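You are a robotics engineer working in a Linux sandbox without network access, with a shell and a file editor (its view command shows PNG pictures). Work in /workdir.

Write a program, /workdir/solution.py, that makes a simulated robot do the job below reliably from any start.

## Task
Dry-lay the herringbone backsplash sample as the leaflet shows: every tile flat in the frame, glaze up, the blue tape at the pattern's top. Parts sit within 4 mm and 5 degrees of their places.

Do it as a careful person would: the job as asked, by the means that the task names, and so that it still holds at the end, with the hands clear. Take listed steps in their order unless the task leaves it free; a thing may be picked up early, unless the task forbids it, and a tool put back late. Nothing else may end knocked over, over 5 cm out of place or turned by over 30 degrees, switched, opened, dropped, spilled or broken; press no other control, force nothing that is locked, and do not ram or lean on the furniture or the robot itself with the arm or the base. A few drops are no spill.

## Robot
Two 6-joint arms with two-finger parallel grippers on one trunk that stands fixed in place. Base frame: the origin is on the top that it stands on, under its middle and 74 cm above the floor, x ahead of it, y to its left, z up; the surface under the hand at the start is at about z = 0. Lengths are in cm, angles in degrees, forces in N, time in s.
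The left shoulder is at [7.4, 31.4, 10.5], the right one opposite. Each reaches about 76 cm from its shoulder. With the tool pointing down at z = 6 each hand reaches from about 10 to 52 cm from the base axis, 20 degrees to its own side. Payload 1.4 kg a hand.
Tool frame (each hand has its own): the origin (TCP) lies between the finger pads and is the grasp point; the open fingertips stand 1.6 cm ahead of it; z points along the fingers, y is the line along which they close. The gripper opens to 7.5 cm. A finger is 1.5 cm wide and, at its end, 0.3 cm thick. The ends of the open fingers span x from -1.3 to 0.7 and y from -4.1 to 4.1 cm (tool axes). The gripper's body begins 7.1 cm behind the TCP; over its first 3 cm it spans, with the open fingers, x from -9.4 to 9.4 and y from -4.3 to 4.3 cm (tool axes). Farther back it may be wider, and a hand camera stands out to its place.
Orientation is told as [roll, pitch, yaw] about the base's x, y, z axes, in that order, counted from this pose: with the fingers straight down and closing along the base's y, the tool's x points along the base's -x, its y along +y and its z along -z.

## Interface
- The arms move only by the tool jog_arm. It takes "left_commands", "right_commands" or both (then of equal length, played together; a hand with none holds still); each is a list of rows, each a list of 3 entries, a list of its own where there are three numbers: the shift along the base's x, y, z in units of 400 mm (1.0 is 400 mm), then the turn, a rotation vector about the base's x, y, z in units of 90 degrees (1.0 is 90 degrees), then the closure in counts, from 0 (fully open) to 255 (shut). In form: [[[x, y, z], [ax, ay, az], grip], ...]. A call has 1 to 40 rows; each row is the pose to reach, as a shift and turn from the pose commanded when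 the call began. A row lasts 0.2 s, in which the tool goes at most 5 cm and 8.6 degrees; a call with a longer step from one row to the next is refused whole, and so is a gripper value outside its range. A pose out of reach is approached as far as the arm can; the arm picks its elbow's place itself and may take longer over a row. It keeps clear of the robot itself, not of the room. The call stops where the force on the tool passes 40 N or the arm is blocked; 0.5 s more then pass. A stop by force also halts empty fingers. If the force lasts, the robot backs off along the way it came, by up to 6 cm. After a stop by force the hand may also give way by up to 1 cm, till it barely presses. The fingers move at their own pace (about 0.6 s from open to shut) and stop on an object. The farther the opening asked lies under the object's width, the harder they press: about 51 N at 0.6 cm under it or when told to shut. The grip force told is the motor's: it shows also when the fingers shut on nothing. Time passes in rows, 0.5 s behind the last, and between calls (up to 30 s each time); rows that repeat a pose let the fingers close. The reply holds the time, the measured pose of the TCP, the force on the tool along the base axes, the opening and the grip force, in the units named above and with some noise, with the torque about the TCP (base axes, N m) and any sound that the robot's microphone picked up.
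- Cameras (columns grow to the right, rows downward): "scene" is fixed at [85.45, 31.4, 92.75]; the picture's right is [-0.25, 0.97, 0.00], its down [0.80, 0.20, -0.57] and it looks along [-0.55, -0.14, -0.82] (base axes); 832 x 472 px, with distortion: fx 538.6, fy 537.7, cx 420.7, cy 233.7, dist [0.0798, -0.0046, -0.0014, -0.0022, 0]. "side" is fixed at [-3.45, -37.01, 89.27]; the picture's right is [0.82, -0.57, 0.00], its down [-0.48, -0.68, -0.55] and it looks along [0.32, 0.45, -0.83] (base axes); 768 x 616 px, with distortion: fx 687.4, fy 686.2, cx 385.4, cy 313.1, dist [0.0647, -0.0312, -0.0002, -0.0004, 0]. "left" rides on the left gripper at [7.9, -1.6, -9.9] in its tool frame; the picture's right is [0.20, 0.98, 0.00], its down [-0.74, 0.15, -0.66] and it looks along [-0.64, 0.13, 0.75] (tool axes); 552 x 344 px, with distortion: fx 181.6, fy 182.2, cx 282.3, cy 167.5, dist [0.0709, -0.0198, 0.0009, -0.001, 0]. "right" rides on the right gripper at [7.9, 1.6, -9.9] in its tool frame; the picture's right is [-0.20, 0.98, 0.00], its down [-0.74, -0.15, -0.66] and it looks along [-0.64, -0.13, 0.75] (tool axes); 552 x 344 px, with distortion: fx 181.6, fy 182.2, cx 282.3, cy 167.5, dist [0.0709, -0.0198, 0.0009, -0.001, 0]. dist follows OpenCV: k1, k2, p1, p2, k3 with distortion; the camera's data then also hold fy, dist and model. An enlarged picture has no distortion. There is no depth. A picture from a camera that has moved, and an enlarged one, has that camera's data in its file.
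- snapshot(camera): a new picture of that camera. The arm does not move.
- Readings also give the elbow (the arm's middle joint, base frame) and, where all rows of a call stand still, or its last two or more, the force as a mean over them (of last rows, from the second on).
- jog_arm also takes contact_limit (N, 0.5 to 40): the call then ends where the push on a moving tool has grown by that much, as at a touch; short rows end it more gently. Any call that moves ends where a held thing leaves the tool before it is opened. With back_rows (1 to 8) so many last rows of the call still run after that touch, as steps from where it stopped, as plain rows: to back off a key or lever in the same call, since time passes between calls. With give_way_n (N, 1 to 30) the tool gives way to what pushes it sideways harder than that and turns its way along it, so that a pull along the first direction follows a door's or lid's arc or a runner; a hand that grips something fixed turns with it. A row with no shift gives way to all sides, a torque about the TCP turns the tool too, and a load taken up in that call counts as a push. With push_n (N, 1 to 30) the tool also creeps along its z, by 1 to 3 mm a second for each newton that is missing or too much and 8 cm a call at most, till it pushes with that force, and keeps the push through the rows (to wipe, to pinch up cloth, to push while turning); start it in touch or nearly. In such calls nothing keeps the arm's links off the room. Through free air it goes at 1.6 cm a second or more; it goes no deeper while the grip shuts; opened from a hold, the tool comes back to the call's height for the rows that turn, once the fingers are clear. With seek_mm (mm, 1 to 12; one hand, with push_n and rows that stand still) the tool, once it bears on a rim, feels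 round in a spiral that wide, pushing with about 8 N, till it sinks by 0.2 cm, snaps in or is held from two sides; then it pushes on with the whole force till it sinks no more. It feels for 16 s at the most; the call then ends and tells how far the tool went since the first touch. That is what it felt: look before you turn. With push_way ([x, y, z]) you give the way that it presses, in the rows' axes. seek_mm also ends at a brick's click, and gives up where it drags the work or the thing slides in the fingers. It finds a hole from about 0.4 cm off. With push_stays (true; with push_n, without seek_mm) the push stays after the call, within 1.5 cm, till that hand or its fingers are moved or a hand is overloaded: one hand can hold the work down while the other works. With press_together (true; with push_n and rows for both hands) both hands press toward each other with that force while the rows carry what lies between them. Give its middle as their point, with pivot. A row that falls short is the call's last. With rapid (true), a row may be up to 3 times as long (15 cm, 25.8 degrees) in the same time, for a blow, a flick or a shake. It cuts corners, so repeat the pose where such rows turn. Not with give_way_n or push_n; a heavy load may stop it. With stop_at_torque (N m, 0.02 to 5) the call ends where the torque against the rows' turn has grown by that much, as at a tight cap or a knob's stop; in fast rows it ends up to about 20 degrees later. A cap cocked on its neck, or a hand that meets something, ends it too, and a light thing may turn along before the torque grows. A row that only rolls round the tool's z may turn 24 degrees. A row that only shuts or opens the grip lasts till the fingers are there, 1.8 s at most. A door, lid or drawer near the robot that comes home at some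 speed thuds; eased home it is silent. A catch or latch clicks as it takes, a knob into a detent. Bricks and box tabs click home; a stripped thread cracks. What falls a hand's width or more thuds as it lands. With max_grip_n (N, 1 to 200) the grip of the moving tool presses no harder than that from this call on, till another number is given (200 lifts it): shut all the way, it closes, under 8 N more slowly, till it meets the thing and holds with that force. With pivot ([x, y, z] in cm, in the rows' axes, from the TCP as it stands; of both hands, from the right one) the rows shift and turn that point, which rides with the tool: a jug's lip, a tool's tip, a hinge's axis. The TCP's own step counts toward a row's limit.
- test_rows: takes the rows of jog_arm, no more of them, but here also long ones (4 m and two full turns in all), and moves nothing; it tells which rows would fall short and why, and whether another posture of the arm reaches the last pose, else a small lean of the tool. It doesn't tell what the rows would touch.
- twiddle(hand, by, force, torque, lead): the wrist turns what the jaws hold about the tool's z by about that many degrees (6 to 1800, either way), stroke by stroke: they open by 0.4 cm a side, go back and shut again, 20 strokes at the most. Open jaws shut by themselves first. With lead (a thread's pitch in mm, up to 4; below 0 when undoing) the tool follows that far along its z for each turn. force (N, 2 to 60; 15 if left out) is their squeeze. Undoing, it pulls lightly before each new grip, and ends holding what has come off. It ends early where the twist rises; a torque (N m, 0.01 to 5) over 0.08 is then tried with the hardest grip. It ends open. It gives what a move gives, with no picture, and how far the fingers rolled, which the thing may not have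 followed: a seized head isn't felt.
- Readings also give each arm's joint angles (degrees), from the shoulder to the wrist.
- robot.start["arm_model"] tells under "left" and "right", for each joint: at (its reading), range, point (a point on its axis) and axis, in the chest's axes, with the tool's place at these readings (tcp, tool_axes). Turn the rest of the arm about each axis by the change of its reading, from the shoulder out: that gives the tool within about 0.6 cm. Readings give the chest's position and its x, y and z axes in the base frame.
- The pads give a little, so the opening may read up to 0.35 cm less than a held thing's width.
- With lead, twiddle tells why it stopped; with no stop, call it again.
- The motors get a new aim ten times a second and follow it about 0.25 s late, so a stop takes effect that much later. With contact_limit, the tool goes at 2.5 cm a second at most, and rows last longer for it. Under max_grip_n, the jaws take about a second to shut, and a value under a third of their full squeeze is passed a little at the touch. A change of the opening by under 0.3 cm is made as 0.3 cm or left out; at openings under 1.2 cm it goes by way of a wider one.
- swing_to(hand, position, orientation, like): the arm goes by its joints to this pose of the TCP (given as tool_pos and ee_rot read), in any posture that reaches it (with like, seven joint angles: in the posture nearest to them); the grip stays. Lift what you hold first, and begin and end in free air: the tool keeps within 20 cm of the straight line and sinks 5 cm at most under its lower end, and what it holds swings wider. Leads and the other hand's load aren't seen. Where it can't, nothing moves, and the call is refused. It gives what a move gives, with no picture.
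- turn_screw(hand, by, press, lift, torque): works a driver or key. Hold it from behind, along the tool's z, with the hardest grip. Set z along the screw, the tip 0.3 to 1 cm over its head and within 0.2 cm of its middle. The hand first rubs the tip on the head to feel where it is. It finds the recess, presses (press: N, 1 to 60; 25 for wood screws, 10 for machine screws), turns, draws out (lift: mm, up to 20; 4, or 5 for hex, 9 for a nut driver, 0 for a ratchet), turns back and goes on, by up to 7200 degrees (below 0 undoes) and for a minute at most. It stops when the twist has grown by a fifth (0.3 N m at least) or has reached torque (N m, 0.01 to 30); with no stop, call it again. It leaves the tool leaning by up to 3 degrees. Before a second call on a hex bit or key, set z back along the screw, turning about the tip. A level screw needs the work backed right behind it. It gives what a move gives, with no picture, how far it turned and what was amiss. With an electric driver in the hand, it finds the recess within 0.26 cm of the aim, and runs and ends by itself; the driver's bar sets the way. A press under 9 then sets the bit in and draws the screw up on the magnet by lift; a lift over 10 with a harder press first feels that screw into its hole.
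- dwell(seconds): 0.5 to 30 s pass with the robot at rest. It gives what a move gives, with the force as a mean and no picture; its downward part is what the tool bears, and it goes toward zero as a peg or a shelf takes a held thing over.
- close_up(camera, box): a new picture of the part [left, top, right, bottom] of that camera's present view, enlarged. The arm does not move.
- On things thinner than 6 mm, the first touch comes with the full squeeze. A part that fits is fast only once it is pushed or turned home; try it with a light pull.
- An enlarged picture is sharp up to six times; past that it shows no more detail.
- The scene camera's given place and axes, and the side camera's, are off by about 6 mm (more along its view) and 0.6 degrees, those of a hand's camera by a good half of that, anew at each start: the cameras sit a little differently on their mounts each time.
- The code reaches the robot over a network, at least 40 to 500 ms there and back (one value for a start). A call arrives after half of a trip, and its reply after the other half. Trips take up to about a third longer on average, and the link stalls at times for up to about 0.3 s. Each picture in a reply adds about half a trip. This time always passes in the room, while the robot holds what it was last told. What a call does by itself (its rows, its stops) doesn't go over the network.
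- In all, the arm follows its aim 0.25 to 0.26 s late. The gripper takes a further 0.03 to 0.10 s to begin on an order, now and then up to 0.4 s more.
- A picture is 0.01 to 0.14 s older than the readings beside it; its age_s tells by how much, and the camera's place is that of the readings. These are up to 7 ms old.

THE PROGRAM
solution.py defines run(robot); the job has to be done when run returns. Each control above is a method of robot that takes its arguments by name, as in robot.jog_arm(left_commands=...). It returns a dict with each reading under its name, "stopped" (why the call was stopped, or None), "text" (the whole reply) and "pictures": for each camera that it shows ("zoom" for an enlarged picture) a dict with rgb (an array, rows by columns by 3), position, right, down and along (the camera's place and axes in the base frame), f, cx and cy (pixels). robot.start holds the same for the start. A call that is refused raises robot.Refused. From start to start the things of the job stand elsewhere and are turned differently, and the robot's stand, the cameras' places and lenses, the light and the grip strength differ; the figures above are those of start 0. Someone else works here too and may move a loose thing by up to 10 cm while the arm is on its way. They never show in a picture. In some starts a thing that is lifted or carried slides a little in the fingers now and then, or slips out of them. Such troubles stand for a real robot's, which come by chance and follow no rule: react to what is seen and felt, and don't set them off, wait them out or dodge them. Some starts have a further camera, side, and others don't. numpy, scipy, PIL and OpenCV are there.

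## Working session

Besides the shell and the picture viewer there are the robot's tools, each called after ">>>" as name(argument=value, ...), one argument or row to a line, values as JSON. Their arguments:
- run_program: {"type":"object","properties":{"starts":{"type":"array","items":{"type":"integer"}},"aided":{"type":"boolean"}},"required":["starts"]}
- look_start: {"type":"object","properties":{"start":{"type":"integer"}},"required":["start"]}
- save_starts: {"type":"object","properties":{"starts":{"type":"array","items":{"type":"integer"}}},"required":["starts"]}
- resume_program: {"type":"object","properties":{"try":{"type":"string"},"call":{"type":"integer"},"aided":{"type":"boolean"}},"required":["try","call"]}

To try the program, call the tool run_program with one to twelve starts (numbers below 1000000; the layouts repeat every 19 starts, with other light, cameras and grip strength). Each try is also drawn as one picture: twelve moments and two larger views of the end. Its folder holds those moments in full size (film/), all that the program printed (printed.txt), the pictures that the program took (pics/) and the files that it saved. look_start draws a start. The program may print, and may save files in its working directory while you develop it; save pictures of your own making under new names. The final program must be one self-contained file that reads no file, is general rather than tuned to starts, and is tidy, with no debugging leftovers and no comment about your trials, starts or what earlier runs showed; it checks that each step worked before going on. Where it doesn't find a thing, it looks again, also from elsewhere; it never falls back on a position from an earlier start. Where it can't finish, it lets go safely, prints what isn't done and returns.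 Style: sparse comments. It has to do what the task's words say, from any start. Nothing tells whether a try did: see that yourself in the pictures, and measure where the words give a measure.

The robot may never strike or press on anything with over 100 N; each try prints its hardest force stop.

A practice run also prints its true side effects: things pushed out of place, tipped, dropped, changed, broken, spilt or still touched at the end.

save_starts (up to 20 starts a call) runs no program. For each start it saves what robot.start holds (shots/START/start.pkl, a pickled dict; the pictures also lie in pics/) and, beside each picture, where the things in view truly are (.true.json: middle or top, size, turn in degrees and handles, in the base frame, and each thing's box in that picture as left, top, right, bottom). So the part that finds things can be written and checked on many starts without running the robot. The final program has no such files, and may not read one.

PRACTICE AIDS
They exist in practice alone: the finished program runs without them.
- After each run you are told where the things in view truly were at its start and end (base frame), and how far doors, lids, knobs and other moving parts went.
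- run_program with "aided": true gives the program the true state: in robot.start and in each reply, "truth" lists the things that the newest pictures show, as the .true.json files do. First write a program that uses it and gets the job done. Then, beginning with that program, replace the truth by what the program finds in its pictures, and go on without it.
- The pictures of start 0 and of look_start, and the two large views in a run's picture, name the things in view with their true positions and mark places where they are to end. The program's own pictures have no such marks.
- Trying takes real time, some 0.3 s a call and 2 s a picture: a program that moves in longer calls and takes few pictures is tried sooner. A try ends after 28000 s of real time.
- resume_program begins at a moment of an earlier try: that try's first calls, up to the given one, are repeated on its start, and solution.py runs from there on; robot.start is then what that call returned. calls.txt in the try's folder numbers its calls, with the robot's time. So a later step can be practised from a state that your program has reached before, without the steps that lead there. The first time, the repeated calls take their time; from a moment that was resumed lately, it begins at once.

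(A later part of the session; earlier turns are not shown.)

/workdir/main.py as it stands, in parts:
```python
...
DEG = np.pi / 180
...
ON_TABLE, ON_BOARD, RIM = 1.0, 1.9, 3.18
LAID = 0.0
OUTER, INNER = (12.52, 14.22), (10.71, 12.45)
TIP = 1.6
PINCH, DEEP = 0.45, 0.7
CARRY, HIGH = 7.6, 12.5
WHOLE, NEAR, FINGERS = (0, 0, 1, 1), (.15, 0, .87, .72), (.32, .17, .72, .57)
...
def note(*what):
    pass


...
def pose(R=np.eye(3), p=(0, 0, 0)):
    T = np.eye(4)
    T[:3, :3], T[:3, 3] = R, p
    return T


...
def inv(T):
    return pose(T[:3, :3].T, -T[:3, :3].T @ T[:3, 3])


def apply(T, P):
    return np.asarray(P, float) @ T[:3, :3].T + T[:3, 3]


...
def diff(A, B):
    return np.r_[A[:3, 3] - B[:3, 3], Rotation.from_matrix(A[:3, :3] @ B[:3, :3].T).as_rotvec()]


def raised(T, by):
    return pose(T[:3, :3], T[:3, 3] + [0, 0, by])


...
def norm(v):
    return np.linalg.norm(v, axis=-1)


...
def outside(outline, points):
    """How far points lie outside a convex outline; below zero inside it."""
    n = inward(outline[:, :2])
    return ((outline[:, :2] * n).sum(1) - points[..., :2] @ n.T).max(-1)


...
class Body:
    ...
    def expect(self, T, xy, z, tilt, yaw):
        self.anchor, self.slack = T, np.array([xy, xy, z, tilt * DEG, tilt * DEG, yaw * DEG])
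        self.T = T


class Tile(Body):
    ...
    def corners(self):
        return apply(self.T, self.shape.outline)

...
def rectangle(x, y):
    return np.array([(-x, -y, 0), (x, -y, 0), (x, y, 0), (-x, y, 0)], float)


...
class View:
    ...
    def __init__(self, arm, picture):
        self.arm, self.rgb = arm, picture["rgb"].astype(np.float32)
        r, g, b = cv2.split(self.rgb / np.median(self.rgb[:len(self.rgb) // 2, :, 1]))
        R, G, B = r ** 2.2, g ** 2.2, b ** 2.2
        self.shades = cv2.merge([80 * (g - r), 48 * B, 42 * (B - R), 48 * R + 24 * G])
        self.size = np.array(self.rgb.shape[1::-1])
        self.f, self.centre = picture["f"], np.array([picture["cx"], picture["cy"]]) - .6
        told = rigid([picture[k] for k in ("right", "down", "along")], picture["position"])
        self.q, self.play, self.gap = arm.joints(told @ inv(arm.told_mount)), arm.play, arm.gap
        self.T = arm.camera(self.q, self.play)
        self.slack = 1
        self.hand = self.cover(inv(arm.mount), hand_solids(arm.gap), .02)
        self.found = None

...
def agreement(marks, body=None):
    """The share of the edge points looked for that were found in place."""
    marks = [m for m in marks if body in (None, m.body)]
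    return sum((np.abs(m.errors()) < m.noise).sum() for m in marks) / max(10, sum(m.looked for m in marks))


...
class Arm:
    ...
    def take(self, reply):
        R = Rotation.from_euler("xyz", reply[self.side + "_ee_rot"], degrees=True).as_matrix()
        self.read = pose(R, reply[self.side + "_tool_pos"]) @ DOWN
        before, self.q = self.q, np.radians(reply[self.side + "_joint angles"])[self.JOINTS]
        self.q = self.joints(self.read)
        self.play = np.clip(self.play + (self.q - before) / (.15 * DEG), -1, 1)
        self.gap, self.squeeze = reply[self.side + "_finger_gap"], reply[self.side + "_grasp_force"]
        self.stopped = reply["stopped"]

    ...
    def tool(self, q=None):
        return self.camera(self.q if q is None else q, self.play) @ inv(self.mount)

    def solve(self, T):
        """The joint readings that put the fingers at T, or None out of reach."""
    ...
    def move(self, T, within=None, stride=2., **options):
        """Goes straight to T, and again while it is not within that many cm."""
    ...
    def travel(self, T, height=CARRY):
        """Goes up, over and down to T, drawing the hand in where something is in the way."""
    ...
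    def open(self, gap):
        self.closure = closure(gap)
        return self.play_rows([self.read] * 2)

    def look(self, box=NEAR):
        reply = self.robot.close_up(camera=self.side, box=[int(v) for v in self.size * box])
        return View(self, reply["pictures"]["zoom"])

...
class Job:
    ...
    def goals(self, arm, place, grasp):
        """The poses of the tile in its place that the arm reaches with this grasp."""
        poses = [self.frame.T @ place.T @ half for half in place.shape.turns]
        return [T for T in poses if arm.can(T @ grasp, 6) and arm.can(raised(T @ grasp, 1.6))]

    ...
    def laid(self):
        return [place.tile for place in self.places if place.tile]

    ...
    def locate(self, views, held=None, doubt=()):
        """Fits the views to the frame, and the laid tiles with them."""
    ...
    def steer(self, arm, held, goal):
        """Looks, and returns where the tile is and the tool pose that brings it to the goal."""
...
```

```bash
cd /workdir && sed -n 800,1200p main.py; cat devhook.py few.py build.sh replay.py vw.py
```

```text
        self.use(arm)
        views = []
        for i, stop in enumerate(stops):
            arm.travel(arm.at(*stop, HIGH - 3 * (i % 2)))
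            views.append(arm.look(WHOLE))
        return views

    def calibrate(self, arm):
        self.use(arm)
        views = []
        for stop in self.INBOARD[:4]:
            arm.travel(arm.at(*stop))
            for gap in (7.5, 3.6):
                arm.open(gap)
                views.append(arm.look(FINGERS))
            if arm.find_fingers(views):
                return arm.open(1)
        raise Trouble(f"the {arm.side} camera doesn't show its fingers")

    def align(self, views):
        """Calibrates the arms roughly, so that their views agree on where the blobs are."""
        for radius, outlier in ((4, 8), (3.5, 4), (2.5, 2), (2, 1)):
            spots = [spot for spot in gather(views, radius) if len(spot.blobs) > 1]
            for spot in spots:
                spot.expect(pose(p=[*spot.T[:2, 3], ON_BOARD]), 10, .3, 1, 1)
            adjust([centre_marks(b, spot) for spot in spots for b in spot.blobs], spots, views, self.arms, 3, outlier)
        note("spots", len(spots), [len(s.blobs) for s in spots])
        return spots

    def survey(self):
        views = []
        for arm in self.arms:
            self.calibrate(arm)
            views += self.tour(arm, self.INBOARD)
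        self.align(views)
        self.frame = find_frame(views)
        if self.frame is None:
            raise Trouble("the frame was not found")
        self.arms.sort(key=lambda arm: norm(arm.foot - self.frame.T[:2, 3]))
        views += self.tour(self.arms[0], self.OUTBOARD)
        spots = self.align(views)
        shapes = [place.shape for place in self.places]
        for _ in range(2):
            spots = gather(views, 2, spots)
            self.loose = [tile for tile in identify(spots, shapes) if tile]
            marks = fit_edges(views, [self.frame] + self.loose, (.4, .25, .15), True, self.arms)
            note("survey", len(self.loose), [round(agreement(marks, b), 2) for b in [self.frame] + self.loose])
        self.frame.expect(self.frame.T, 2, .01, .01, 5)
        self.bench = levelled(self.frame.T, 0)
        flat = [tile.T[:2, 3] for tile in self.loose if tile.level() == ON_BOARD]
        rim = apply(self.frame.T, rectangle(*OUTER))[:, :2]
        self.board = cv2.convexHull(np.vstack([rim] + flat).astype(np.float32))[:, 0]
        for arm in self.arms:
            arm.obstacles = self.clear
        note("state", self)

    def clear(self, T):
        """Whether a hand at T keeps off the bench, the leaflet behind the frame and the robot's feet."""
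        P = apply(T, HAND)
        x, y, z = apply(inv(self.bench), P).T
        if z.min() < 3.5 or ((np.abs(x) < 24) & (y > 19 + .45 * z)).any():
            return False
        plan = cv2.convexHull(P[:, :2].astype(np.float32))
        return all(cv2.pointPolygonTest(plan, tuple(map(float, foot)), True) < -4
                   for foot in [(0, 0)] + [arm.foot for arm in self.arms])

    def room(self, points, tile=None):
        """How far points are from the frame's rim and from all tiles but this one."""
        outer, inner = (apply(self.frame.T, rectangle(*size)) for size in (OUTER, INNER))
        rim = np.maximum(outside(outer, points), -outside(inner, points))
        return np.min([rim] + [outside(t.corners(), points) for t in self.loose + self.laid() if t is not tile], 0)

    def goals(self, arm, place, grasp):
        """The poses of the tile in its place that the arm reaches with this grasp."""
        poses = [self.frame.T @ place.T @ half for half in place.shape.turns]
        return [T for T in poses if arm.can(T @ grasp, 6) and arm.can(raised(T @ grasp, 1.6))]

    def takes(self, arm, T, margin=3):
        return arm.can(T, margin) and arm.can(raised(T, 1.1))

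    def laying_grasps(self, place):
        return [(pitch, grasp) for pitch in (0, 5, 10) for grasp in place.shape.grasps(PINCH, pitch)
                if self.goals(self.arms[0], place, grasp)]

    def plan(self, tile, place):
        """An arm and a grasp that lays the tile, else one that at least lifts it."""
        for _, grasp in self.laying_grasps(place):
            if self.takes(self.arms[0], tile.T @ grasp):
                return self.arms[0], grasp
        leans = sorted(itertools.product((0, 8, 16, 24, 32), (0, 3, -3, 6, -6)), key=lambda a: a[0] + 4 * abs(a[1]))
        for (pitch, roll), arm in itertools.product(leans, self.arms):
            for grasp in tile.shape.grasps(DEEP - abs(roll) / 60, pitch, roll):
                if self.takes(arm, tile.T @ grasp):
                    return arm, grasp
        raise Trouble("neither hand reaches it")

    def pick(self, arm, tile, grasp):
        """Returns the tile as it sits in the tool's axes, lifted off the bench."""
        self.use(arm)
        shape = tile.shape
        tips = apply(tile.T @ grasp, [(x, s * shape.width / 2, TIP) for x in (-.7, .7) for s in (-1, 1)])
        gap = shape.width + 2 * np.clip(self.room(tips, tile).min() - .6, .4, .8 if tile.level() else .55)
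        arm.closure = closure(gap)
        views = []
        for back, up in ((max(-3, apply(inv(grasp), shape.outline)[:, 0].max() - 7), 5.5), (0, 1.6)):
            above = raised(tile.T @ grasp @ pose(p=(back, 0, 0)), up)
            if not arm.can(arm.eased(above), 1):
                above = raised(tile.T @ grasp, min(up, 4.5))
            arm.move(above) if views else arm.travel(above)
            views.append(arm.look())
            if len(views) == 1:
                blobs = [b for b in views[0].blobs() if b.colour == shape.colour and b.miss(tile.T) < 2]
                miss, found = match(shape, blobs[:1], tile.T[2, 3]) if blobs else (9, None)
                note("match", miss, diff(found.T, tile.T) if found else None)
                if miss < .2 and norm(diff(found.T, tile.T)[:2]) > .4 and tile.level():
                    tile.T = levelled(min((found.T @ half for half in shape.turns), key=lambda T: norm(diff(T, tile.T)[3:])), tile.level())
            before = tile.T
            share = settle(tile, views, True)
            note("settle", share, tile.level(), tile.T[:3, 3], diff(tile.T, before))
            if share < .7:
                self.loose.remove(tile)
                raise Missing(tile)
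        T = arm.as_modelled(views[-1], tile.T @ grasp)
        arm.move(raised(T, 1.1), .1)
        if not arm.move(T, .05, .4):
            raise Trouble("the fingers met something")
        depth = apply(inv(tile.T) @ inv(arm.as_modelled(views[-1], pose())) @ arm.tool(), (0, 0, TIP))[2]
        arm.open(0)
        note("grip", arm.side, arm.gap, shape.width, arm.squeeze, "depth", depth)
        if not shape.width - .45 < arm.gap < shape.width + .3:
            raise Trouble("the fingers missed it")
        held = Tile(shape, inv(grasp))
        self.see_held(arm.look(), held)
        self.loose.remove(tile)
        if not arm.move(raised(arm.tool(), 2.5), stride=1):
            raise Missing(tile)
        return held

    def see_held(self, view, held):
        view = copy.copy(view)
        view.T = view.arm.mount
        held.expect(held.T, .3, .2, 2, 2)
        share = agreement(fit_edges([view], [held], (.4, .2, .08)))
        g = inv(held.shape.pinch) @ inv(held.T) @ pose(p=(0, 0, TIP))
        note("held", share, "tip", g[:3, 3], "rpy", Rotation.from_matrix(g[:3, :3]).as_euler("xyz", degrees=True))
        return share

    def laid(self):
        return [place.tile for place in self.places if place.tile]

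    def open_edges(self, body):
        """A body's edges but those that a laid tile beside them blurs."""
        E = body.edges
        beside = apply(body.T, E[:, :3] - .5 * E[:, 3:6])
        keep = np.ones(len(E), bool)
        for tile in self.laid():
            if tile is not body and (body is self.frame or tile.shape.colour == body.shape.colour == "teal"):
                keep &= outside(tile.corners(), beside) > 0
        return E[keep]

    def locate(self, views, held=None, doubt=()):
        """Fits the views to the frame, and the laid tiles with them."""
        laid = self.laid()
        for tile in laid:
            tile.expect(tile.T, *((.5, .3, 5, 5) if tile in doubt else (.05, .02, .1, .5)))
        edges = {body: self.open_edges(body) for body in [self.frame] + laid}
        for view in views:
            view.slack = 4
            view.hidden = view.hand | view.cover(inv(view.arm.mount) @ held.T, [held.shape.solid], .015) if held else view.hand
        for reach in (.35, .18, .08):
            marks = [m for view in views for body, E in edges.items() for m in edge_marks(view, body, reach, view.hidden, E)]
            adjust(marks, laid, views, outlier=max(.6, 5 * reach))
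        note("locate", round(agreement(marks, self.frame), 2), round(agreement(marks), 2), sum(m.looked for m in marks),
             diff(views[-1].T, views[-1].arm.camera(views[-1].q, views[-1].play)) * [1, 1, 1, 57, 57, 57])
        return marks

    def steer(self, arm, held, goal):
        """Looks, and returns where the tile is and the tool pose that brings it to the goal."""
        view = arm.look()
        if self.see_held(view, held) < .6:
            raise Trouble("the tile has slid in the fingers")
        self.locate([view], held)
        now = view.T @ inv(arm.mount) @ held.T
        error = apply(now, held.shape.outline) - apply(goal, held.shape.outline)
        note("steer", diff(now, goal) * [1, 1, 1, 57, 57, 57], norm(error[:, :2]).max())
        return error, arm.as_modelled(view, goal @ inv(held.T))

    def lay(self, arm, held, place):
        goal = min(self.goals(arm, place, inv(held.T)), key=lambda T: abs(arm.solve(T @ inv(held.T))[5]))
        T = goal @ inv(held.T)
        arm.travel(raised(T, 2.2))
        for _ in range(5):
            error, T = self.steer(arm, held, goal)
            if norm(error[:, :2]).max() < .07 and error[:, 2].max() < 1.7:
                break
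            arm.move(raised(T, 1.35), stride=.5)
        for _ in range(3):
            lift = max(0, RIM + max(LAID, .1) + .1 - apply(goal @ inv(held.T), (0, 0, TIP))[2])
            arm.move(raised(T, lift), stride=.3)
            error, T = self.steer(arm, held, goal)
            if norm(error[:, :2]).max() < .1 and error[:, 2].mean() < lift + .12:
                break
        arm.open(held.shape.width + .5)
        place.tile = Tile(held.shape, goal)
        arm.move(raised(arm.tool(), 3) @ pose(p=(1.5, 0, 0)))
        marks = self.locate([arm.look()], doubt=[place.tile])
        note("LAID", place.name, agreement(marks, place.tile), diff(place.tile.T, goal) * [1, 1, 1, 57, 57, 57])

    def free_spots(self, shape, arms):
        """Poses on the board or the frame's floor where a tile leaves room for the fingers, best first."""
        tips = apply(shape.pinch, [(x, s * (shape.width / 2 + .6), 0) for x in (-1.5, 1.5) for s in (-1, 1)])
        extent = np.r_[shape.edges[::4, :3], shape.outline, tips]
        low, high = self.board.min(0), self.board.max(0)
        grid = np.array(list(itertools.product(np.arange(low[0], high[0], 2), np.arange(low[1], high[1], 2), [0])))
        grid = grid[(outside(self.board, grid) < -1) & (self.room(grid) > 2)]
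        inside = outside(apply(self.frame.T, rectangle(*INNER)), grid) < 0
        grid[:, 2] = np.where(inside, RIM + LAID, ON_BOARD)
        cost = sum(np.maximum(0, np.abs(norm(grid[:, :2] - arm.foot) - 30) - 10) for arm in arms)
        cost += .1 * norm(grid[:, :2] - arms[0].tool()[:2, 3]) + 6 * inside
        spots = []
        for yaw in np.arange(18) * 20 * DEG:
            room = self.room(grid[:, None] + apply(planar(0, 0, 0, yaw), extent)).min(1)
            spots += [(c - 4 * min(r, 2), planar(*p, yaw)) for p, r, c in zip(grid, room, cost) if r > .7]
        return [spot for _, spot in sorted(spots, key=lambda spot: spot[0])]

    def stage(self, arm, held, place):
        """Sets the tile down so that the laying hand can take it."""
        shape, main = held.shape, self.arms[0]
        grasps = self.laying_grasps(place)
        grasps = [grasp for pitch, grasp in grasps if pitch == grasps[0][0]]
        spot = next((spot for spot in self.free_spots(shape, [arm, main])[:1500]
                     if any(self.takes(main, spot @ grasp, 10) for grasp in grasps) and self.takes(arm, spot @ inv(held.T))), None)
        if spot is None:
            raise Trouble("there is no room to set it down")
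        note("stage", spot[:3, 3], yaw_of(spot) / DEG)
        arm.travel(raised(spot @ inv(held.T), 1.5))
        self.see_held(arm.look(), held)
        arm.move(raised(spot @ inv(held.T), .15), .15, .4)
        arm.open(shape.width + 1)
        arm.move(raised(arm.tool(), 3))
        self.loose.append(Tile(shape, spot))

    def fill(self, place):
        for _ in range(4):
            tiles = [tile for tile in self.loose if tile.shape is place.shape]
            tile = min(tiles, key=lambda tile: norm(tile.T[:2, 3] - self.arms[0].foot))
            arm, grasp = self.plan(tile, place)
            note("PICK", place.name, arm.side, tile.T[:3, 3])
            held = self.pick(arm, tile, grasp)
            if arm is self.arms[0] and .25 < -apply(inv(held.T), (0, 0, TIP))[2] < .58 and self.goals(arm, place, inv(held.T)):
                return self.lay(arm, held, place)
            self.stage(arm, held, place)

    def work(self):
        for place in self.places:
            self.fill(place)


def run(robot):
    job = Job(robot)
    job.survey()
    job.work()


# ---- dev only
import pickle as _pk, time as _tm, traceback as _tb
_LOG = []
np.set_printoptions(precision=2, suppress=True, linewidth=200)
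class _Rec:
    def __init__(s, robot):
        s.robot, s.start, s.Refused, s.calls = robot, robot.start, robot.Refused, []
    def __getattr__(s, name):
        def call(**kw):
            r = getattr(s.robot, name)(**kw)
            k = dict(r)
            k["pictures"] = {c: {a: b for a, b in p.items() if a != "rgb"} for c, p in r.get("pictures", {}).items()}
            s.calls.append((name, kw, k))
            return r
        return call
def note(*what):
    if str(what[0]) == "state":
        j = what[1]
        _DUMP.append(dict(n=len(_REC[0].calls), frame=j.frame.T, loose=[(t.shape.colour, round(t.shape.area, 1), t.T, t.shape.outline) for t in j.loose],
                          arms=[(a.faults, a.mount) for a in j.arms]))
        return
    _LOG.append(f"{len(_REC[0].calls)} " + " ".join(str(round(float(w), 2)) if isinstance(w, (float, np.floating)) else str(w).replace("np.float64", "") for w in what))
_DUMP, _REC = [], [None]
_run = run
def run(robot):
    _REC[0] = rec = _Rec(robot); t0 = _tm.process_time()
    try:
        _run(rec)
    except Exception:
        _LOG.append(_tb.format_exc()); print(_tb.format_exc()[-400:])
    finally:
        _LOG.append(f"cpu {_tm.process_time()-t0:.0f}")
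        if type(robot).__name__ != "Replay":
            _pk.dump(dict(start={k: v for k, v in robot.start.items()}, calls=rec.calls, dump=_DUMP), open("rec.pkl", "wb"))
            open("log.txt", "w").write("\n".join(_LOG) + "\n")
def _work(self):
    for place in self.places[:6]: self.fill(place)
Job.work=_work
cd /workdir; cat main.py devhook.py $1 > solution.py; python -c "import solution"
import pickle,glob,sys,cv2,numpy as np
class End(BaseException): pass
class Replay:
    replay=True
    class Refused(Exception): pass
    def __init__(s,d,stop=None):
        r=pickle.load(open(d+'/rec.pkl','rb')); s.start,s.calls,s.i,s.k,s.stop=r['start'],r['calls'],0,0,stop
        s.files=sorted(glob.glob(d+'/pics/*_zoom.png'),key=lambda f:int(f.split('/')[-1].split('_')[0]))
    def __getattr__(s,name):
        def call(**kw):
            if s.i>=len(s.calls) or s.i==s.stop: raise End()
            n,k,r=s.calls[s.i]
            if n!=name:
                if name=='close_up':
                    s.i+=1; return call(**kw)
                return dict(s.last)
            s.i+=1; r=dict(r)
            if n=='close_up':
                r['pictures']={'zoom':dict(r['pictures']['zoom'],rgb=cv2.imread(s.files[s.k])[...,::-1])}; s.k+=1
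            elif n=='jog_arm': s.last=r
            return r
        return call
def load():
    import types; m=types.ModuleType('m'); exec(compile(open('/workdir/main.py').read()+open('/workdir/devhook.py').read(),'/workdir/main.py','exec'),m.__dict__); return m
if __name__=='__main__':
    m=load()
    try: m.run(Replay(sys.argv[1],int(sys.argv[2]) if len(sys.argv)>2 else None))
    except End: pass
    print('\n'.join(m._LOG))
import sys,glob,cv2,numpy as np
d=sys.argv[1]; F=sorted(glob.glob(d+'/pics/*_zoom.png'),key=lambda f:int(f.split('/')[-1].split('_')[0]))
import pickle; N=[i+1 for i,c in enumerate(pickle.load(open(d+'/rec.pkl','rb'))['calls']) if c[0]=='close_up']
sel=[]
for a in sys.argv[2:]:
    a=int(a); sel.append(F[a] if a<0 else F[int(np.argmin(np.abs(np.array(N)-a)))])
ims=[cv2.putText(cv2.resize(cv2.imread(f),(552,344)),str(N[F.index(f)]),(5,335),0,.7,(0,255,255),2) for f in sel]
c=min(3,len(ims))
while len(ims)%c: ims.append(ims[0]*0)
cv2.imwrite('viz/z.png',np.vstack([np.hstack(ims[i:i+c]) for i in range(0,len(ims),c)]))
```

```bash
cd /workdir && cat runs/011_start8/log.txt | tail -50; python vw.py runs/011_start8 -12 -10 -8 -6 -4 -3 -2 -1 -14; cat t_plan.py t_reach.py
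```

```text
109 locate 1.0 1.0 120 [ 0.05 -0.03 -0.01  0.04  0.05  0.04]
109 steer [-0.04 -0.07  1.39 -0.01 -0.1   0.12] 0.09
111 held 0.95 tip [-0.01  0.01  0.43] rpy [-0.33  0.38  0.09]
111 locate 1.0 1.0 121 [ 0.06 -0.03 -0.02  0.01  0.04  0.07]
111 steer [-0.03 -0.06  1.41 -0.03 -0.08 -0.18] 0.07
113 held 0.95 tip [-0.01  0.01  0.44] rpy [-0.38  0.31  0.07]
113 locate 1.0 1.0 121 [ 0.06 -0.03 -0.02 -0.    0.03  0.07]
113 steer [ 0.   -0.07  1.47 -0.07 -0.06 -0.21] 0.09
116 held 0.93 tip [-0.    0.01  0.43] rpy [-0.31  0.39  0.07]
116 locate 1.0 1.0 119 [ 0.04 -0.03  0.01 -0.01  0.02  0.06]
116 steer [-0.05 -0.03  0.63  0.02 -0.03  0.07] 0.06
119 locate 1.0 1.0 209 [ 0.06 -0.05 -0.04  0.    0.05  0.03]
119 LAID teal top right corner 1.0 [-0.08 -0.02  0.43  1.69  0.3   0.08]
119 PICK teal top left corner left [50.27 51.4   1.89]
122 match 0.04 [ 0.17  0.16 -0.45  0.04  0.02  0.  ]
122 settle 1.0 1.9 [50.36 51.4   1.9 ] [ 0.09  0.    0.01  0.   -0.   -0.  ]
124 settle 1.0 1.9 [50.34 51.39  1.89] [-0.01 -0.02 -0.    0.    0.   -0.  ]
132 grip left 3.42 3.57 53.5 depth -0.4
133 held 1.0 tip [-0.08 -0.02  0.41] rpy [ 0.52 -9.46 -0.04]
136 held 1.0 tip [-0.13 -0.04  0.44] rpy [ 0.59 -9.29  0.37]
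136 locate 0.84 0.89 180 [ 0.03  0.06  0.05  0.   -0.08 -0.07]
136 steer [ 0.08  0.09  2.28  0.04 -0.37  0.47] 0.15
138 held 0.75 tip [-0.24 -0.21  0.89] rpy [ 2.27 -5.82  2.47]
138 locate 0.81 0.87 165 [ 0.06  0.04 -0.04 -0.02 -0.05 -0.02]
138 steer [-0.03  0.22  1.76 -1.63 -3.44  2.53] 0.32
140 held 0.6 tip [-0.32 -0.41  1.37] rpy [ 4.03 -2.64  4.47]
140 locate 0.8 0.87 149 [ 0.06  0.08 -0.04 -0.11 -0.09 -0.04]
140 steer [ 0.13  0.18  1.82 -1.55 -3.64  1.96] 0.33
142 held 0.58 tip [-0.4  -0.3   1.36] rpy [ 4.11 -2.37  3.3 ]
Traceback (most recent call last):
  File "solution.py", line 1091, in run
    _run(rec)
    ~~~~^^^^^
  File "solution.py", line 1061, in run
    job.work()
    ~~~~~~~~^^
  File "solution.py", line 1100, in _work
    for place in self.places[:6]: self.fill(place)
                                  ~~~~~~~~~^^^^^^^
  File "solution.py", line 1050, in fill
    return self.lay(arm, held, place)
           ~~~~~~~~^^^^^^^^^^^^^^^^^^
  File "solution.py", line 992, in lay
    error, T = self.steer(arm, held, goal)
               ~~~~~~~~~~^^^^^^^^^^^^^^^^^
  File "solution.py", line 980, in steer
    raise Trouble("the tile has slid in the fingers")
<run_path>.Trouble: the tile has slid in the fingers

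cpu 9
"""offline planning check on true layouts with ideal arms"""
import pickle,sys,time,numpy as np
from replay import load
from t_det import truth,kind
import vis
m=load()
K2={'pent':0,'TL':1,'wtri':2,'R1':3,'L1':4,'W1':5,'W2':8,'W4':9,'L3':10,'stri':12}
def make(s):
    class R: start=pickle.load(open(f'/workdir/shots/{s}/start.pkl','rb'))
    j=m.Job(R); tr=truth(s); f=[t for t in tr if t['name']=='tile sample frame'][0]
    j.frame=m.Body(m.planar(*f['centre'][:2],m.RIM,np.radians(f['yaw'])),m.frame_edges())
    for t in tr:
        if kind(t): j.loose.append(m.Tile(j.places[K2[kind(t)]].shape,vis.truth_pose(t,kind(t))))
    j.arms.sort(key=lambda arm: m.norm(arm.foot - j.frame.T[:2, 3]))
    return j
from t_plan import *
import sys
D=m.DEG
for s in map(int,sys.argv[1:]):
    j=make(s); j.bench=m.levelled(j.frame.T,0); t0=time.time()
    for t in j.loose: t.T=m.levelled(t.T,1.9 if t.T[2,3]>1.2 else 1.0)
    j.board=m.cv2.convexHull(np.vstack([m.apply(j.frame.T,m.rectangle(*m.OUTER))[:,:2]]+[t.T[:2,3] for t in j.loose if t.T[2,3]>1.5]).astype(np.float32))[:,0]
    for a in j.arms: a.obstacles=j.clear
    out=[]
    for p in j.places:
        t=min([t for t in j.loose if t.shape is p.shape],key=lambda tile: m.norm(tile.T[:2, 3] - j.arms[0].foot)); w=''
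        try:
            a,g=j.plan(t,p); j.loose.remove(t)
            if a is j.arms[0] and -m.apply(g,(0,0,1.6))[2]<.46: w='.'
            else:
                e=m.Rotation.from_matrix((m.inv(p.shape.pinch)@g)[:3,:3]).as_euler('xyz',degrees=True)
                w=('M' if a is j.arms[0] else 'H')+f"{-e[1]:.0f}"+(f"r{e[0]:.0f}" if abs(e[0])>1 else '')
                G=j.laying_grasps(p); G=[x for q,x in G if q==G[0][0]]
                k=next(((i,spot) for i,spot in enumerate(j.free_spots(p.shape,[a,j.arms[0]])) if any(j.takes(j.arms[0],spot@x,10) for x in G) and j.takes(a,spot@g)),None)
                w+='NOSPOT' if k is None else ('f' if k[1][2,3]>2.5 else 'b')+(str(k[0]) if k[0]>100 else '')
        except m.Trouble as e: w='UNREACH'+str(t.T[:2,3].round()); j.loose.remove(t)
        p.tile=m.Tile(p.shape,j.frame.T@p.T); out.append(w)
    print(s,*out,f'{time.time()-t0:.0f}s')
```

View /workdir/viz/z.png

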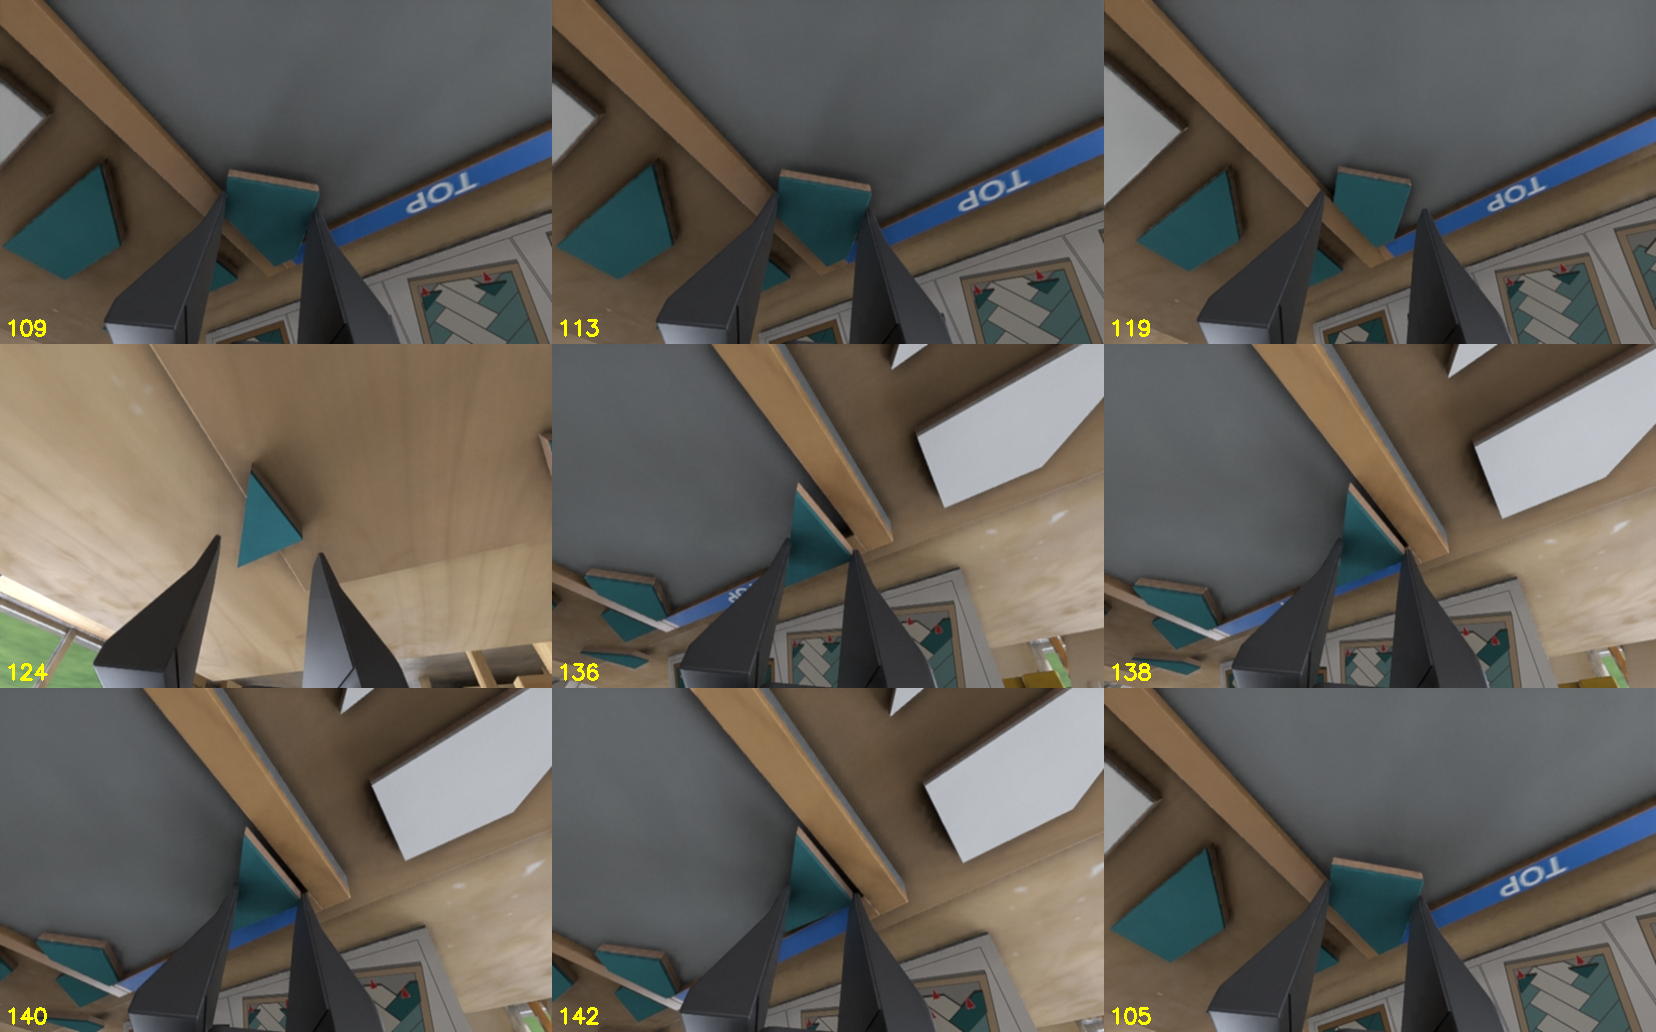

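```bash
cd /workdir && cat > ed.py <<'EOF'
class Ed:
    def __init__(s): s.t=open('/workdir/main.py').read()
    def rep(s,a,b):
        assert s.t.count(a)==1,(s.t.count(a),a); s.t=s.t.replace(a,b)
    def between(s,a,b,new):
        assert s.t.count(a)==1,(s.t.count(a),a); i=s.t.index(a); j=s.t.index(b,i+1); s.t=s.t[:i]+new+s.t[j:]
    def save(s): open('/workdir/main.py','w').write(s.t)
EOF
python - <<'EOF'
from ed import Ed
e=Ed()
e.rep("LAID = 0.0","LAID = 0.35")
e.rep("CARRY, HIGH = 7.6, 12.5","CARRY, HIGH = 7.8, 12.5")
e.rep("80 * (g - r), 48 * B","90 * (1.5 * g - r - .5 * b), 48 * B")
e.rep("held = Tile(shape, inv(grasp))\n","held = Tile(shape, inv(grasp))\n        held.anchor, held.slack = held.T, np.array([.5, .05, .2, .6 * DEG, 3 * DEG, .6 * DEG])\n")
e.rep("        held.expect(held.T, .3, .2, 2, 2)\n","")
e.rep("(.4, .2, .08)))\n        g = inv","(.25, .12, .08)))\n        g = inv")
e.between("    def lay(self","    def free_spots",'''    def headroom(self, held, goal):
        """How far above its place a tile has to stay for the fingertips to clear what lies around."""
        T, half = goal @ inv(held.T), held.shape.width / 2
        tips = apply(T, [(x, s * (half + y), TIP) for x in (-.8, 0, .9) for y in (.15, .8) for s in (-1, 1)])
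        top = 0
        if (outside(apply(self.frame.T, rectangle(*INNER)), tips) > 0).any():
            top = RIM + .1
        if any((outside(tile.corners(), tips) < 0).any() for tile in self.laid()):
            top = RIM + LAID
        return max(.1, top + .08 - tips[:, 2].min())

    def lay(self, arm, held, place):
        goal = min(self.goals(arm, place, inv(held.T)), key=lambda T: abs(arm.solve(T @ inv(held.T))[5]))
        T = goal @ inv(held.T)
        arm.travel(raised(T, 2.2))
        for _ in range(5):
            error, T = self.steer(arm, held, goal)
            if norm(error[:, :2]).max() < .1 and error[:, 2].max() < 1.7:
                break
            arm.move(raised(T, 1.35), stride=.5)
        for _ in range(3):
            lift = self.headroom(held, goal)
            arm.move(raised(T, lift), stride=.3)
            error, T = self.steer(arm, held, goal)
            if norm(error[:, :2]).max() < .1 and error[:, 2].mean() < lift + .12:
                break
        note("release", lift, arm.force)
        arm.open(held.shape.width + .5)
        place.tile = Tile(held.shape, goal)
        arm.move(raised(arm.tool(), 3) @ pose(p=(1.5, 0, 0)))
        marks = self.locate([arm.look()], doubt=[place.tile])
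        note("LAID", place.name, agreement(marks, place.tile), diff(place.tile.T, goal) * [1, 1, 1, 57, 57, 57])

''')
e.rep('        self.stopped = reply["stopped"]','        self.stopped, self.force = reply["stopped"], np.array(reply[self.side + "_wrist_force"])')
e.save()
EOF
python replay.py runs/011_start8 | tail -22; sh build.sh
```

```text
113 steer [ 0.   -0.08  1.11  0.3  -0.13 -0.2 ] 0.09
113 release 0.27 [-1.6  1.3 -1.3]
116 locate 1.0 1.0 161 [ 0.05 -0.04  0.01 -0.    0.03  0.07]
116 LAID teal top right corner 1.0 [-0.01 -0.06  0.22  0.01 -0.36  0.18]
116 PICK teal top left corner left [50.27 51.41  1.89]
119 match 9 None
119 settle 0.0 1.9 [50.27 51.41  1.9 ] [ 0.    0.    0.01  0.   -0.   -0.  ]
Traceback (most recent call last):
  File "/workdir/main.py", line 1103, in run
  File "/workdir/main.py", line 1073, in run
    job.work()
    ~~~~~~~~^^
  File "/workdir/main.py", line 1067, in work
    self.fill(place)
    ~~~~~~~~~^^^^^^^
  File "/workdir/main.py", line 1060, in fill
    held = self.pick(arm, tile, grasp)
  File "/workdir/main.py", line 921, in pick
    raise Missing(tile)
m.Missing: <m.Tile object at 0x7f8d41826e40>

cpu 7
```

>>> run_program(
  starts=[8,10],
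)

```text
start 8: the program ran to its end; ended at 723 s after 565 calls; force stops 0; side effects: none; picture: runs/012_start8/film.png
truly, at the start (base frame, cm): tile sample frame middle [31.9, 15.8, 2.1], turned -91.0 degrees; white triangle tile middle [25.8, 52.0, 1.4], turned -17.0 degrees; teal triangle tile middle [49.5, 52.0, 1.4], turned 53.0 degrees; teal cut tile middle [35.1, -25.3, 1.4], turned 141.0 degrees; white cut tile middle [36.4, 38.8, 1.4], turned -91.0 degrees; teal cut tile middle [35.5, -6.2, 1.4], turned -91.0 degrees; teal cut tile middle [43.5, -3.9, 1.4], turned -91.0 degrees; white whole tile middle [28.4, 39.1, 1.4], turned -91.0 degrees; teal cut tile middle [20.4, 37.9, 1.4], turned -91.0 degrees; teal cut tile middle [47.6, -14.5, 1.4], turned -175.0 degrees; white whole tile middle [27.5, -7.4, 1.4], turned -91.0 degrees; teal cut tile middle [19.5, -5.3, 1.4], turned -91.0 degrees; white cut tile middle [44.4, 36.2, 1.4], turned -91.0 degrees; teal triangle tile middle [22.1, -24.1, 1.4], turned -173.0 degrees; teal triangle tile middle [35.6, 55.2, 1.4], turned 156.0 degrees; tile parts board middle [31.9, 15.8, 0.5], turned -91.0 degrees
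truly, at the end (base frame, cm): tile sample frame middle [31.9, 15.8, 2.1], turned -91.0 degrees; white triangle tile middle [44.2, 10.3, 3.0], turned 44.0 degrees; teal triangle tile middle [43.1, 24.8, 3.0], turned -47.0 degrees; teal cut tile middle [41.0, 6.3, 3.0], turned -47.0 degrees; white cut tile middle [40.6, 13.8, 3.0], turned 44.0 degrees; teal cut tile middle [31.2, 23.7, 3.0], turned -46.0 degrees; teal cut tile middle [34.4, 5.9, 3.0], turned -46.0 degrees; white whole tile middle [33.7, 14.0, 3.0], turned -136.0 degrees; teal cut tile middle [38.4, 23.5, 3.0], turned -46.0 degrees; teal cut tile middle [27.4, 6.1, 3.0], turned -46.0 degrees; white whole tile middle [26.6, 14.2, 3.0], turned 44.0 degrees; teal cut tile middle [24.6, 23.4, 3.0], turned -46.0 degrees; white cut tile middle [21.2, 15.8, 3.0], turned 44.0 degrees; teal triangle tile middle [20.7, 6.7, 3.0], turned 134.0 degrees; teal triangle tile middle [19.8, 21.3, 3.0], turned -46.0 degrees; tile parts board middle [31.9, 15.8, 0.5], turned -91.0 degrees

start 10: the program ran to its end; ended at 166 s after 95 calls; force stops 0; side effects: tile piece2 is still touched; picture: runs/012_start10/film.png
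truly, at the start (base frame, cm): tile sample frame middle [29.5, 19.5, 2.1], turned -90.0 degrees; white triangle tile middle [18.3, 54.7, 1.4], turned 141.0 degrees; teal triangle tile middle [46.0, 54.6, 1.4], turned 50.0 degrees; teal cut tile middle [36.7, -21.4, 1.4], turned -73.0 degrees; white cut tile middle [33.5, 42.7, 1.4], turned -90.0 degrees; teal cut tile middle [33.5, -2.4, 1.4], turned -90.0 degrees; teal cut tile middle [41.5, 0.1, 1.4], turned -90.0 degrees; white whole tile middle [25.5, 42.7, 1.4], turned -90.0 degrees; teal cut tile middle [17.5, 41.4, 1.4], turned -90.0 degrees; teal cut tile middle [47.7, -11.0, 1.4], turned 43.0 degrees; white whole tile middle [25.5, -3.7, 1.4], turned -90.0 degrees; teal cut tile middle [14.4, -2.1, 1.4], turned 95.0 degrees; white cut tile middle [41.5, 40.2, 1.4], turned -90.0 degrees; teal triangle tile middle [13.8, -16.0, 1.4], turned -60.0 degrees; teal triangle tile middle [36.6, 60.1, 1.4], turned 6.0 degrees; tile parts board middle [29.5, 19.5, 0.5], turned -90.0 degrees
truly, at the end (base frame, cm): tile sample frame middle [29.5, 19.5, 2.1], turned -90.0 degrees; white triangle tile middle [18.3, 54.7, 1.4], turned 141.0 degrees; teal triangle tile middle [46.0, 54.6, 1.4], turned 50.0 degrees; teal cut tile middle [16.5, -9.3, 1.4], turned -20.0 degrees; white cut tile middle [33.5, 42.7, 1.4], turned -90.0 degrees; teal cut tile middle [33.5, -2.4, 1.4], turned -90.0 degrees; teal cut tile middle [41.5, 0.1, 1.4], turned -90.0 degrees; white whole tile middle [25.5, 42.7, 1.4], turned -90.0 degrees; teal cut tile middle [17.5, 41.4, 1.4], turned -90.0 degrees; teal cut tile middle [47.7, -11.0, 1.4], turned 43.0 degrees; white whole tile middle [25.5, -3.7, 1.4], turned -90.0 degrees; teal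 cut tile middle [14.6, -1.5, 1.4], turned 101.0 degrees; white cut tile middle [41.5, 40.2, 1.4], turned -90.0 degrees; teal triangle tile middle [13.8, -16.0, 1.4], turned -60.0 degrees; teal triangle tile middle [36.6, 60.1, 1.4], turned 6.0 degrees; tile parts board middle [29.5, 19.5, 0.5], turned -90.0 degrees
 1103, in run
    _run(rec)
    ~~~~^^^^^
  File "solution.py", line 1073, in run
    job.work()
    ~~~~~~~~^^
  File "solution.py", line 1067, in work
    self.fill(place)
    ~~~~~~~~~^^^^^^^
  File "solution.py", line 1060, in fill
    held = self.pick(arm, tile, grasp)
  File "solution.py", line 930, in pick
    raise Trouble("the fingers missed it")
<run_path>.Trouble: the fingers missed it
```

View /workdir/runs/012_start8/film.png

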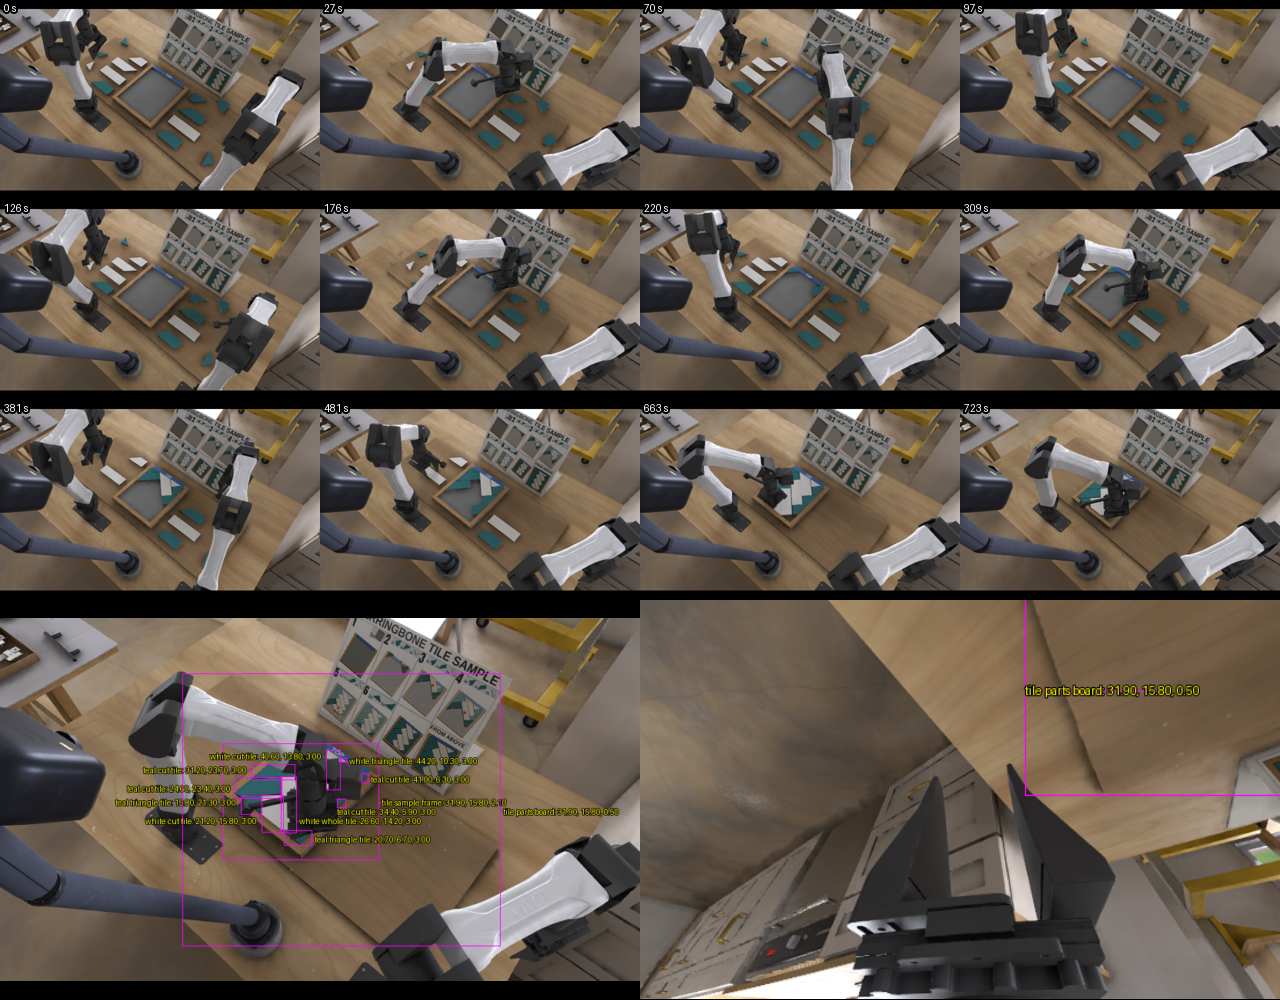

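```bash
cd /workdir && grep -E "LAID|PICK|release|grip|stage|cpu" runs/012_start8/log.txt; tail -32 runs/012_start10/log.txt | head -20; python vw.py runs/012_start10 -6 -5 -4 -3 -2 -1
```

```text
64 PICK teal top right corner right [ 35.03 -26.14   1.89]
78 grip right 4.74 4.8 54.3 depth -0.71
80 stage [25.28  9.86  3.53] -100.0
87 PICK teal top right corner left [25.28  9.86  3.53]
100 grip left 4.74 4.8 54.3 depth -0.51
108 release 0.33 [-5.5  4.  -1.8]
111 LAID teal top right corner 1.0 [-0.09  0.03  0.11  1.73  0.51 -0.19]
111 PICK teal top left corner left [50.22 51.41  1.88]
123 grip left 3.42 3.57 54.2 depth -0.65
133 release 0.54 [ 0.3 -0.1 -0.8]
136 LAID teal top left corner 1.0 [-0.06  0.03  0.01 -0.07  0.11 -0.52]
136 PICK white top triangle left [25.51 52.91  1.9 ]
149 grip left 3.2 3.33 53.8 depth -0.48
162 release 0.61 [ 0.  -0.6  1.2]
165 LAID white top triangle 1.0 [ 0.05  0.18 -0.21 -1.42 -1.07 -0.13]
165 PICK teal upper right right [43.76 -3.17  1.93]
178 grip right 4.74 4.8 54.0 depth -0.64
180 stage [25.28  9.86  3.53] -100.0
185 PICK teal upper right left [25.28  9.86  3.53]
199 grip left 4.74 4.8 54.3 depth -0.38
213 release 0.28 [-2.3  1.7 -1.5]
216 LAID teal upper right 1.0 [-0.18 -0.    0.31  1.29 -0.15  0.27]
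216 PICK teal upper left left [20.27 36.79  1.92]
227 grip left 4.74 4.8 53.7 depth -0.43
243 release 0.52 [-0.1  0.3 -1. ]
246 LAID teal upper left 1.0 [ 0.1  -0.09  0.    0.74 -0.35  0.3 ]
246 PICK white top left [36.73 39.8   1.93]
256 grip left 4.74 4.8 53.8 depth -0.5
273 release 0.61 [ 0.7 -0.3  0.3]
276 LAID white top 1.0 [-0.1  -0.06  0.05  0.26  0.92 -0.27]
276 PICK teal lower right right [ 48.28 -15.2    1.93]
287 grip right 4.74 4.8 53.7 depth -0.66
289 stage [25.28 11.86  3.53] 160.0
294 PICK teal lower right left [25.28 11.86  3.53]
308 grip left 4.74 4.8 54.0 depth -0.52
317 release 0.32 [ 0.6 -0.1  0. ]
320 LAID teal lower right 1.0 [-0.03  0.05  0.21  0.92 -0.23  0.31]
320 PICK teal middle left left [35.03 -7.54  1.9 ]
331 grip left 4.74 4.8 54.1 depth -0.55
347 release 0.82 [-2.6  1.1 -0.9]
350 LAID teal middle left 1.0 [-0.04 -0.03  0.02  0.69  0.11 -0.02]
350 PICK white upper whole left [28.55 38.98  1.89]
364 grip left 4.74 4.8 53.6 depth -0.49
376 release 0.54 [-2.2  0.8 -2. ]
379 LAID white upper whole 1.0 [ 0.08  0.01 -0.1  -0.23 -0.52  0.01]
379 PICK white bottom left [44.18 34.88  1.91]
389 grip left 4.74 4.8 54.3 depth -0.42
403 release 0.31 [ 0.6 -2.1 -0.4]
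406 LAID white bottom 1.0 [ 0.01  0.01  0.14 -0.02  0.6   0.04]
406 PICK teal lower left left [19.09 -6.1   1.89]
419 grip left 4.74 4.8 54.1 depth -0.44
429 release 0.63 [-1.2  1.3 -1.6]
432 LAID teal lower left 1.0 [-0.02 -0.03  0.07  0.71  0.78 -0.31]
432 PICK white lower whole left [27.22 -7.55  1.87]
444 grip left 4.77 4.8 54.5 depth -0.48
446 stage [25.28 -4.14  1.9 ] 20.0
451 PICK white lower whole left [25.28 -4.14  1.9 ]
462 grip left 4.77 4.8 54.0 depth -0.52
464 stage [25.28 -4.14  1.9 ] 20.0
469 PICK white lower whole left [25.28 -4.14  1.9 ]
479 grip left 4.74 4.8 54.1 depth -0.25
487 release 0.37 [ 0.  -0.5  1. ]
490 LAID white lower whole 1.0 [-0.    0.1  -0.17  0.63 -0.62  0.18]
490 PICK teal bottom triangle left [34.88 54.68  1.9 ]
501 grip left 3.2 3.33 54.1 depth -0.44
516 release 0.49 [-1.4  1.7 -1.2]
519 LAID teal bottom triangle 1.0 [ 0.05 -0.02  0.01  0.07 -0.15 -0.35]
519 PICK teal bottom right corner right [ 21.68 -23.67   1.92]
532 grip right 3.42 3.57 54.1 depth -0.7
534 stage [21.28 -6.14  1.9 ] 80.0
539 PICK teal bottom right corner left [21.28 -6.14  1.9 ]
552 grip left 3.42 3.57 54.0 depth -0.44
562 release 0.63 [ 1.7 -1.9 -0.3]
565 LAID teal bottom right corner 1.0 [-0.06  0.05  0.12 -0.27 -0.02 -0.21]
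cpu 16
64 survey 14 [(0.99), (1.0), (1.0), (1.0), (1.0), (1.0), (1.0), (1.0), (1.0), (1.0), (1.0), (1.0), (1.0), (1.0), (1.0)]
64 survey 14 [(0.99), (1.0), (1.0), (1.0), (1.0), (1.0), (1.0), (1.0), (1.0), (1.0), (1.0), (1.0), (1.0), (1.0), (1.0)]
64 PICK teal top right corner right [ 37.13 -20.44   1.89]
67 match 0.04 [-0.05 -0.05 -0.21 -0.02  0.01  0.  ]
67 settle 1.0 1.9 [ 37.09 -20.44   1.9 ] [-0.04  0.    0.01  0.   -0.   -0.  ]
69 settle 1.0 1.9 [ 37.08 -20.42   1.9 ] [-0.01  0.02 -0.    0.    0.    0.  ]
76 grip right 4.73 4.8 57.3 depth -0.71
77 held 1.0 tip [0.06 0.   0.69] rpy [ 0.02 -0.31 -0.1 ]
78 stage [ 15.53 -10.44   1.9 ] -60.0
80 held 0.43 tip [0.02 0.   0.7 ] rpy [-0.01 -0.01  0.02]
83 PICK teal top right corner left [ 15.53 -10.44   1.9 ]
87 match 0.05 [ 0.22  0.07 -0.12  0.03  0.02  0.01]
87 settle 1.0 None [ 15.67 -10.4    2.09] [0.14 0.04 0.19 0.05 0.03 0.01]
89 settle 1.0 None [ 15.58 -10.41   2.06] [-0.09 -0.01 -0.03 -0.02 -0.01 -0.  ]
95 grip left 0.0 4.8 39.8 depth -0.32
Traceback (most recent call last):
  File "solution.py", line 1103, in run
    _run(rec)
    ~~~~^^^^^
  File "solution.py", line 1073, in run
```

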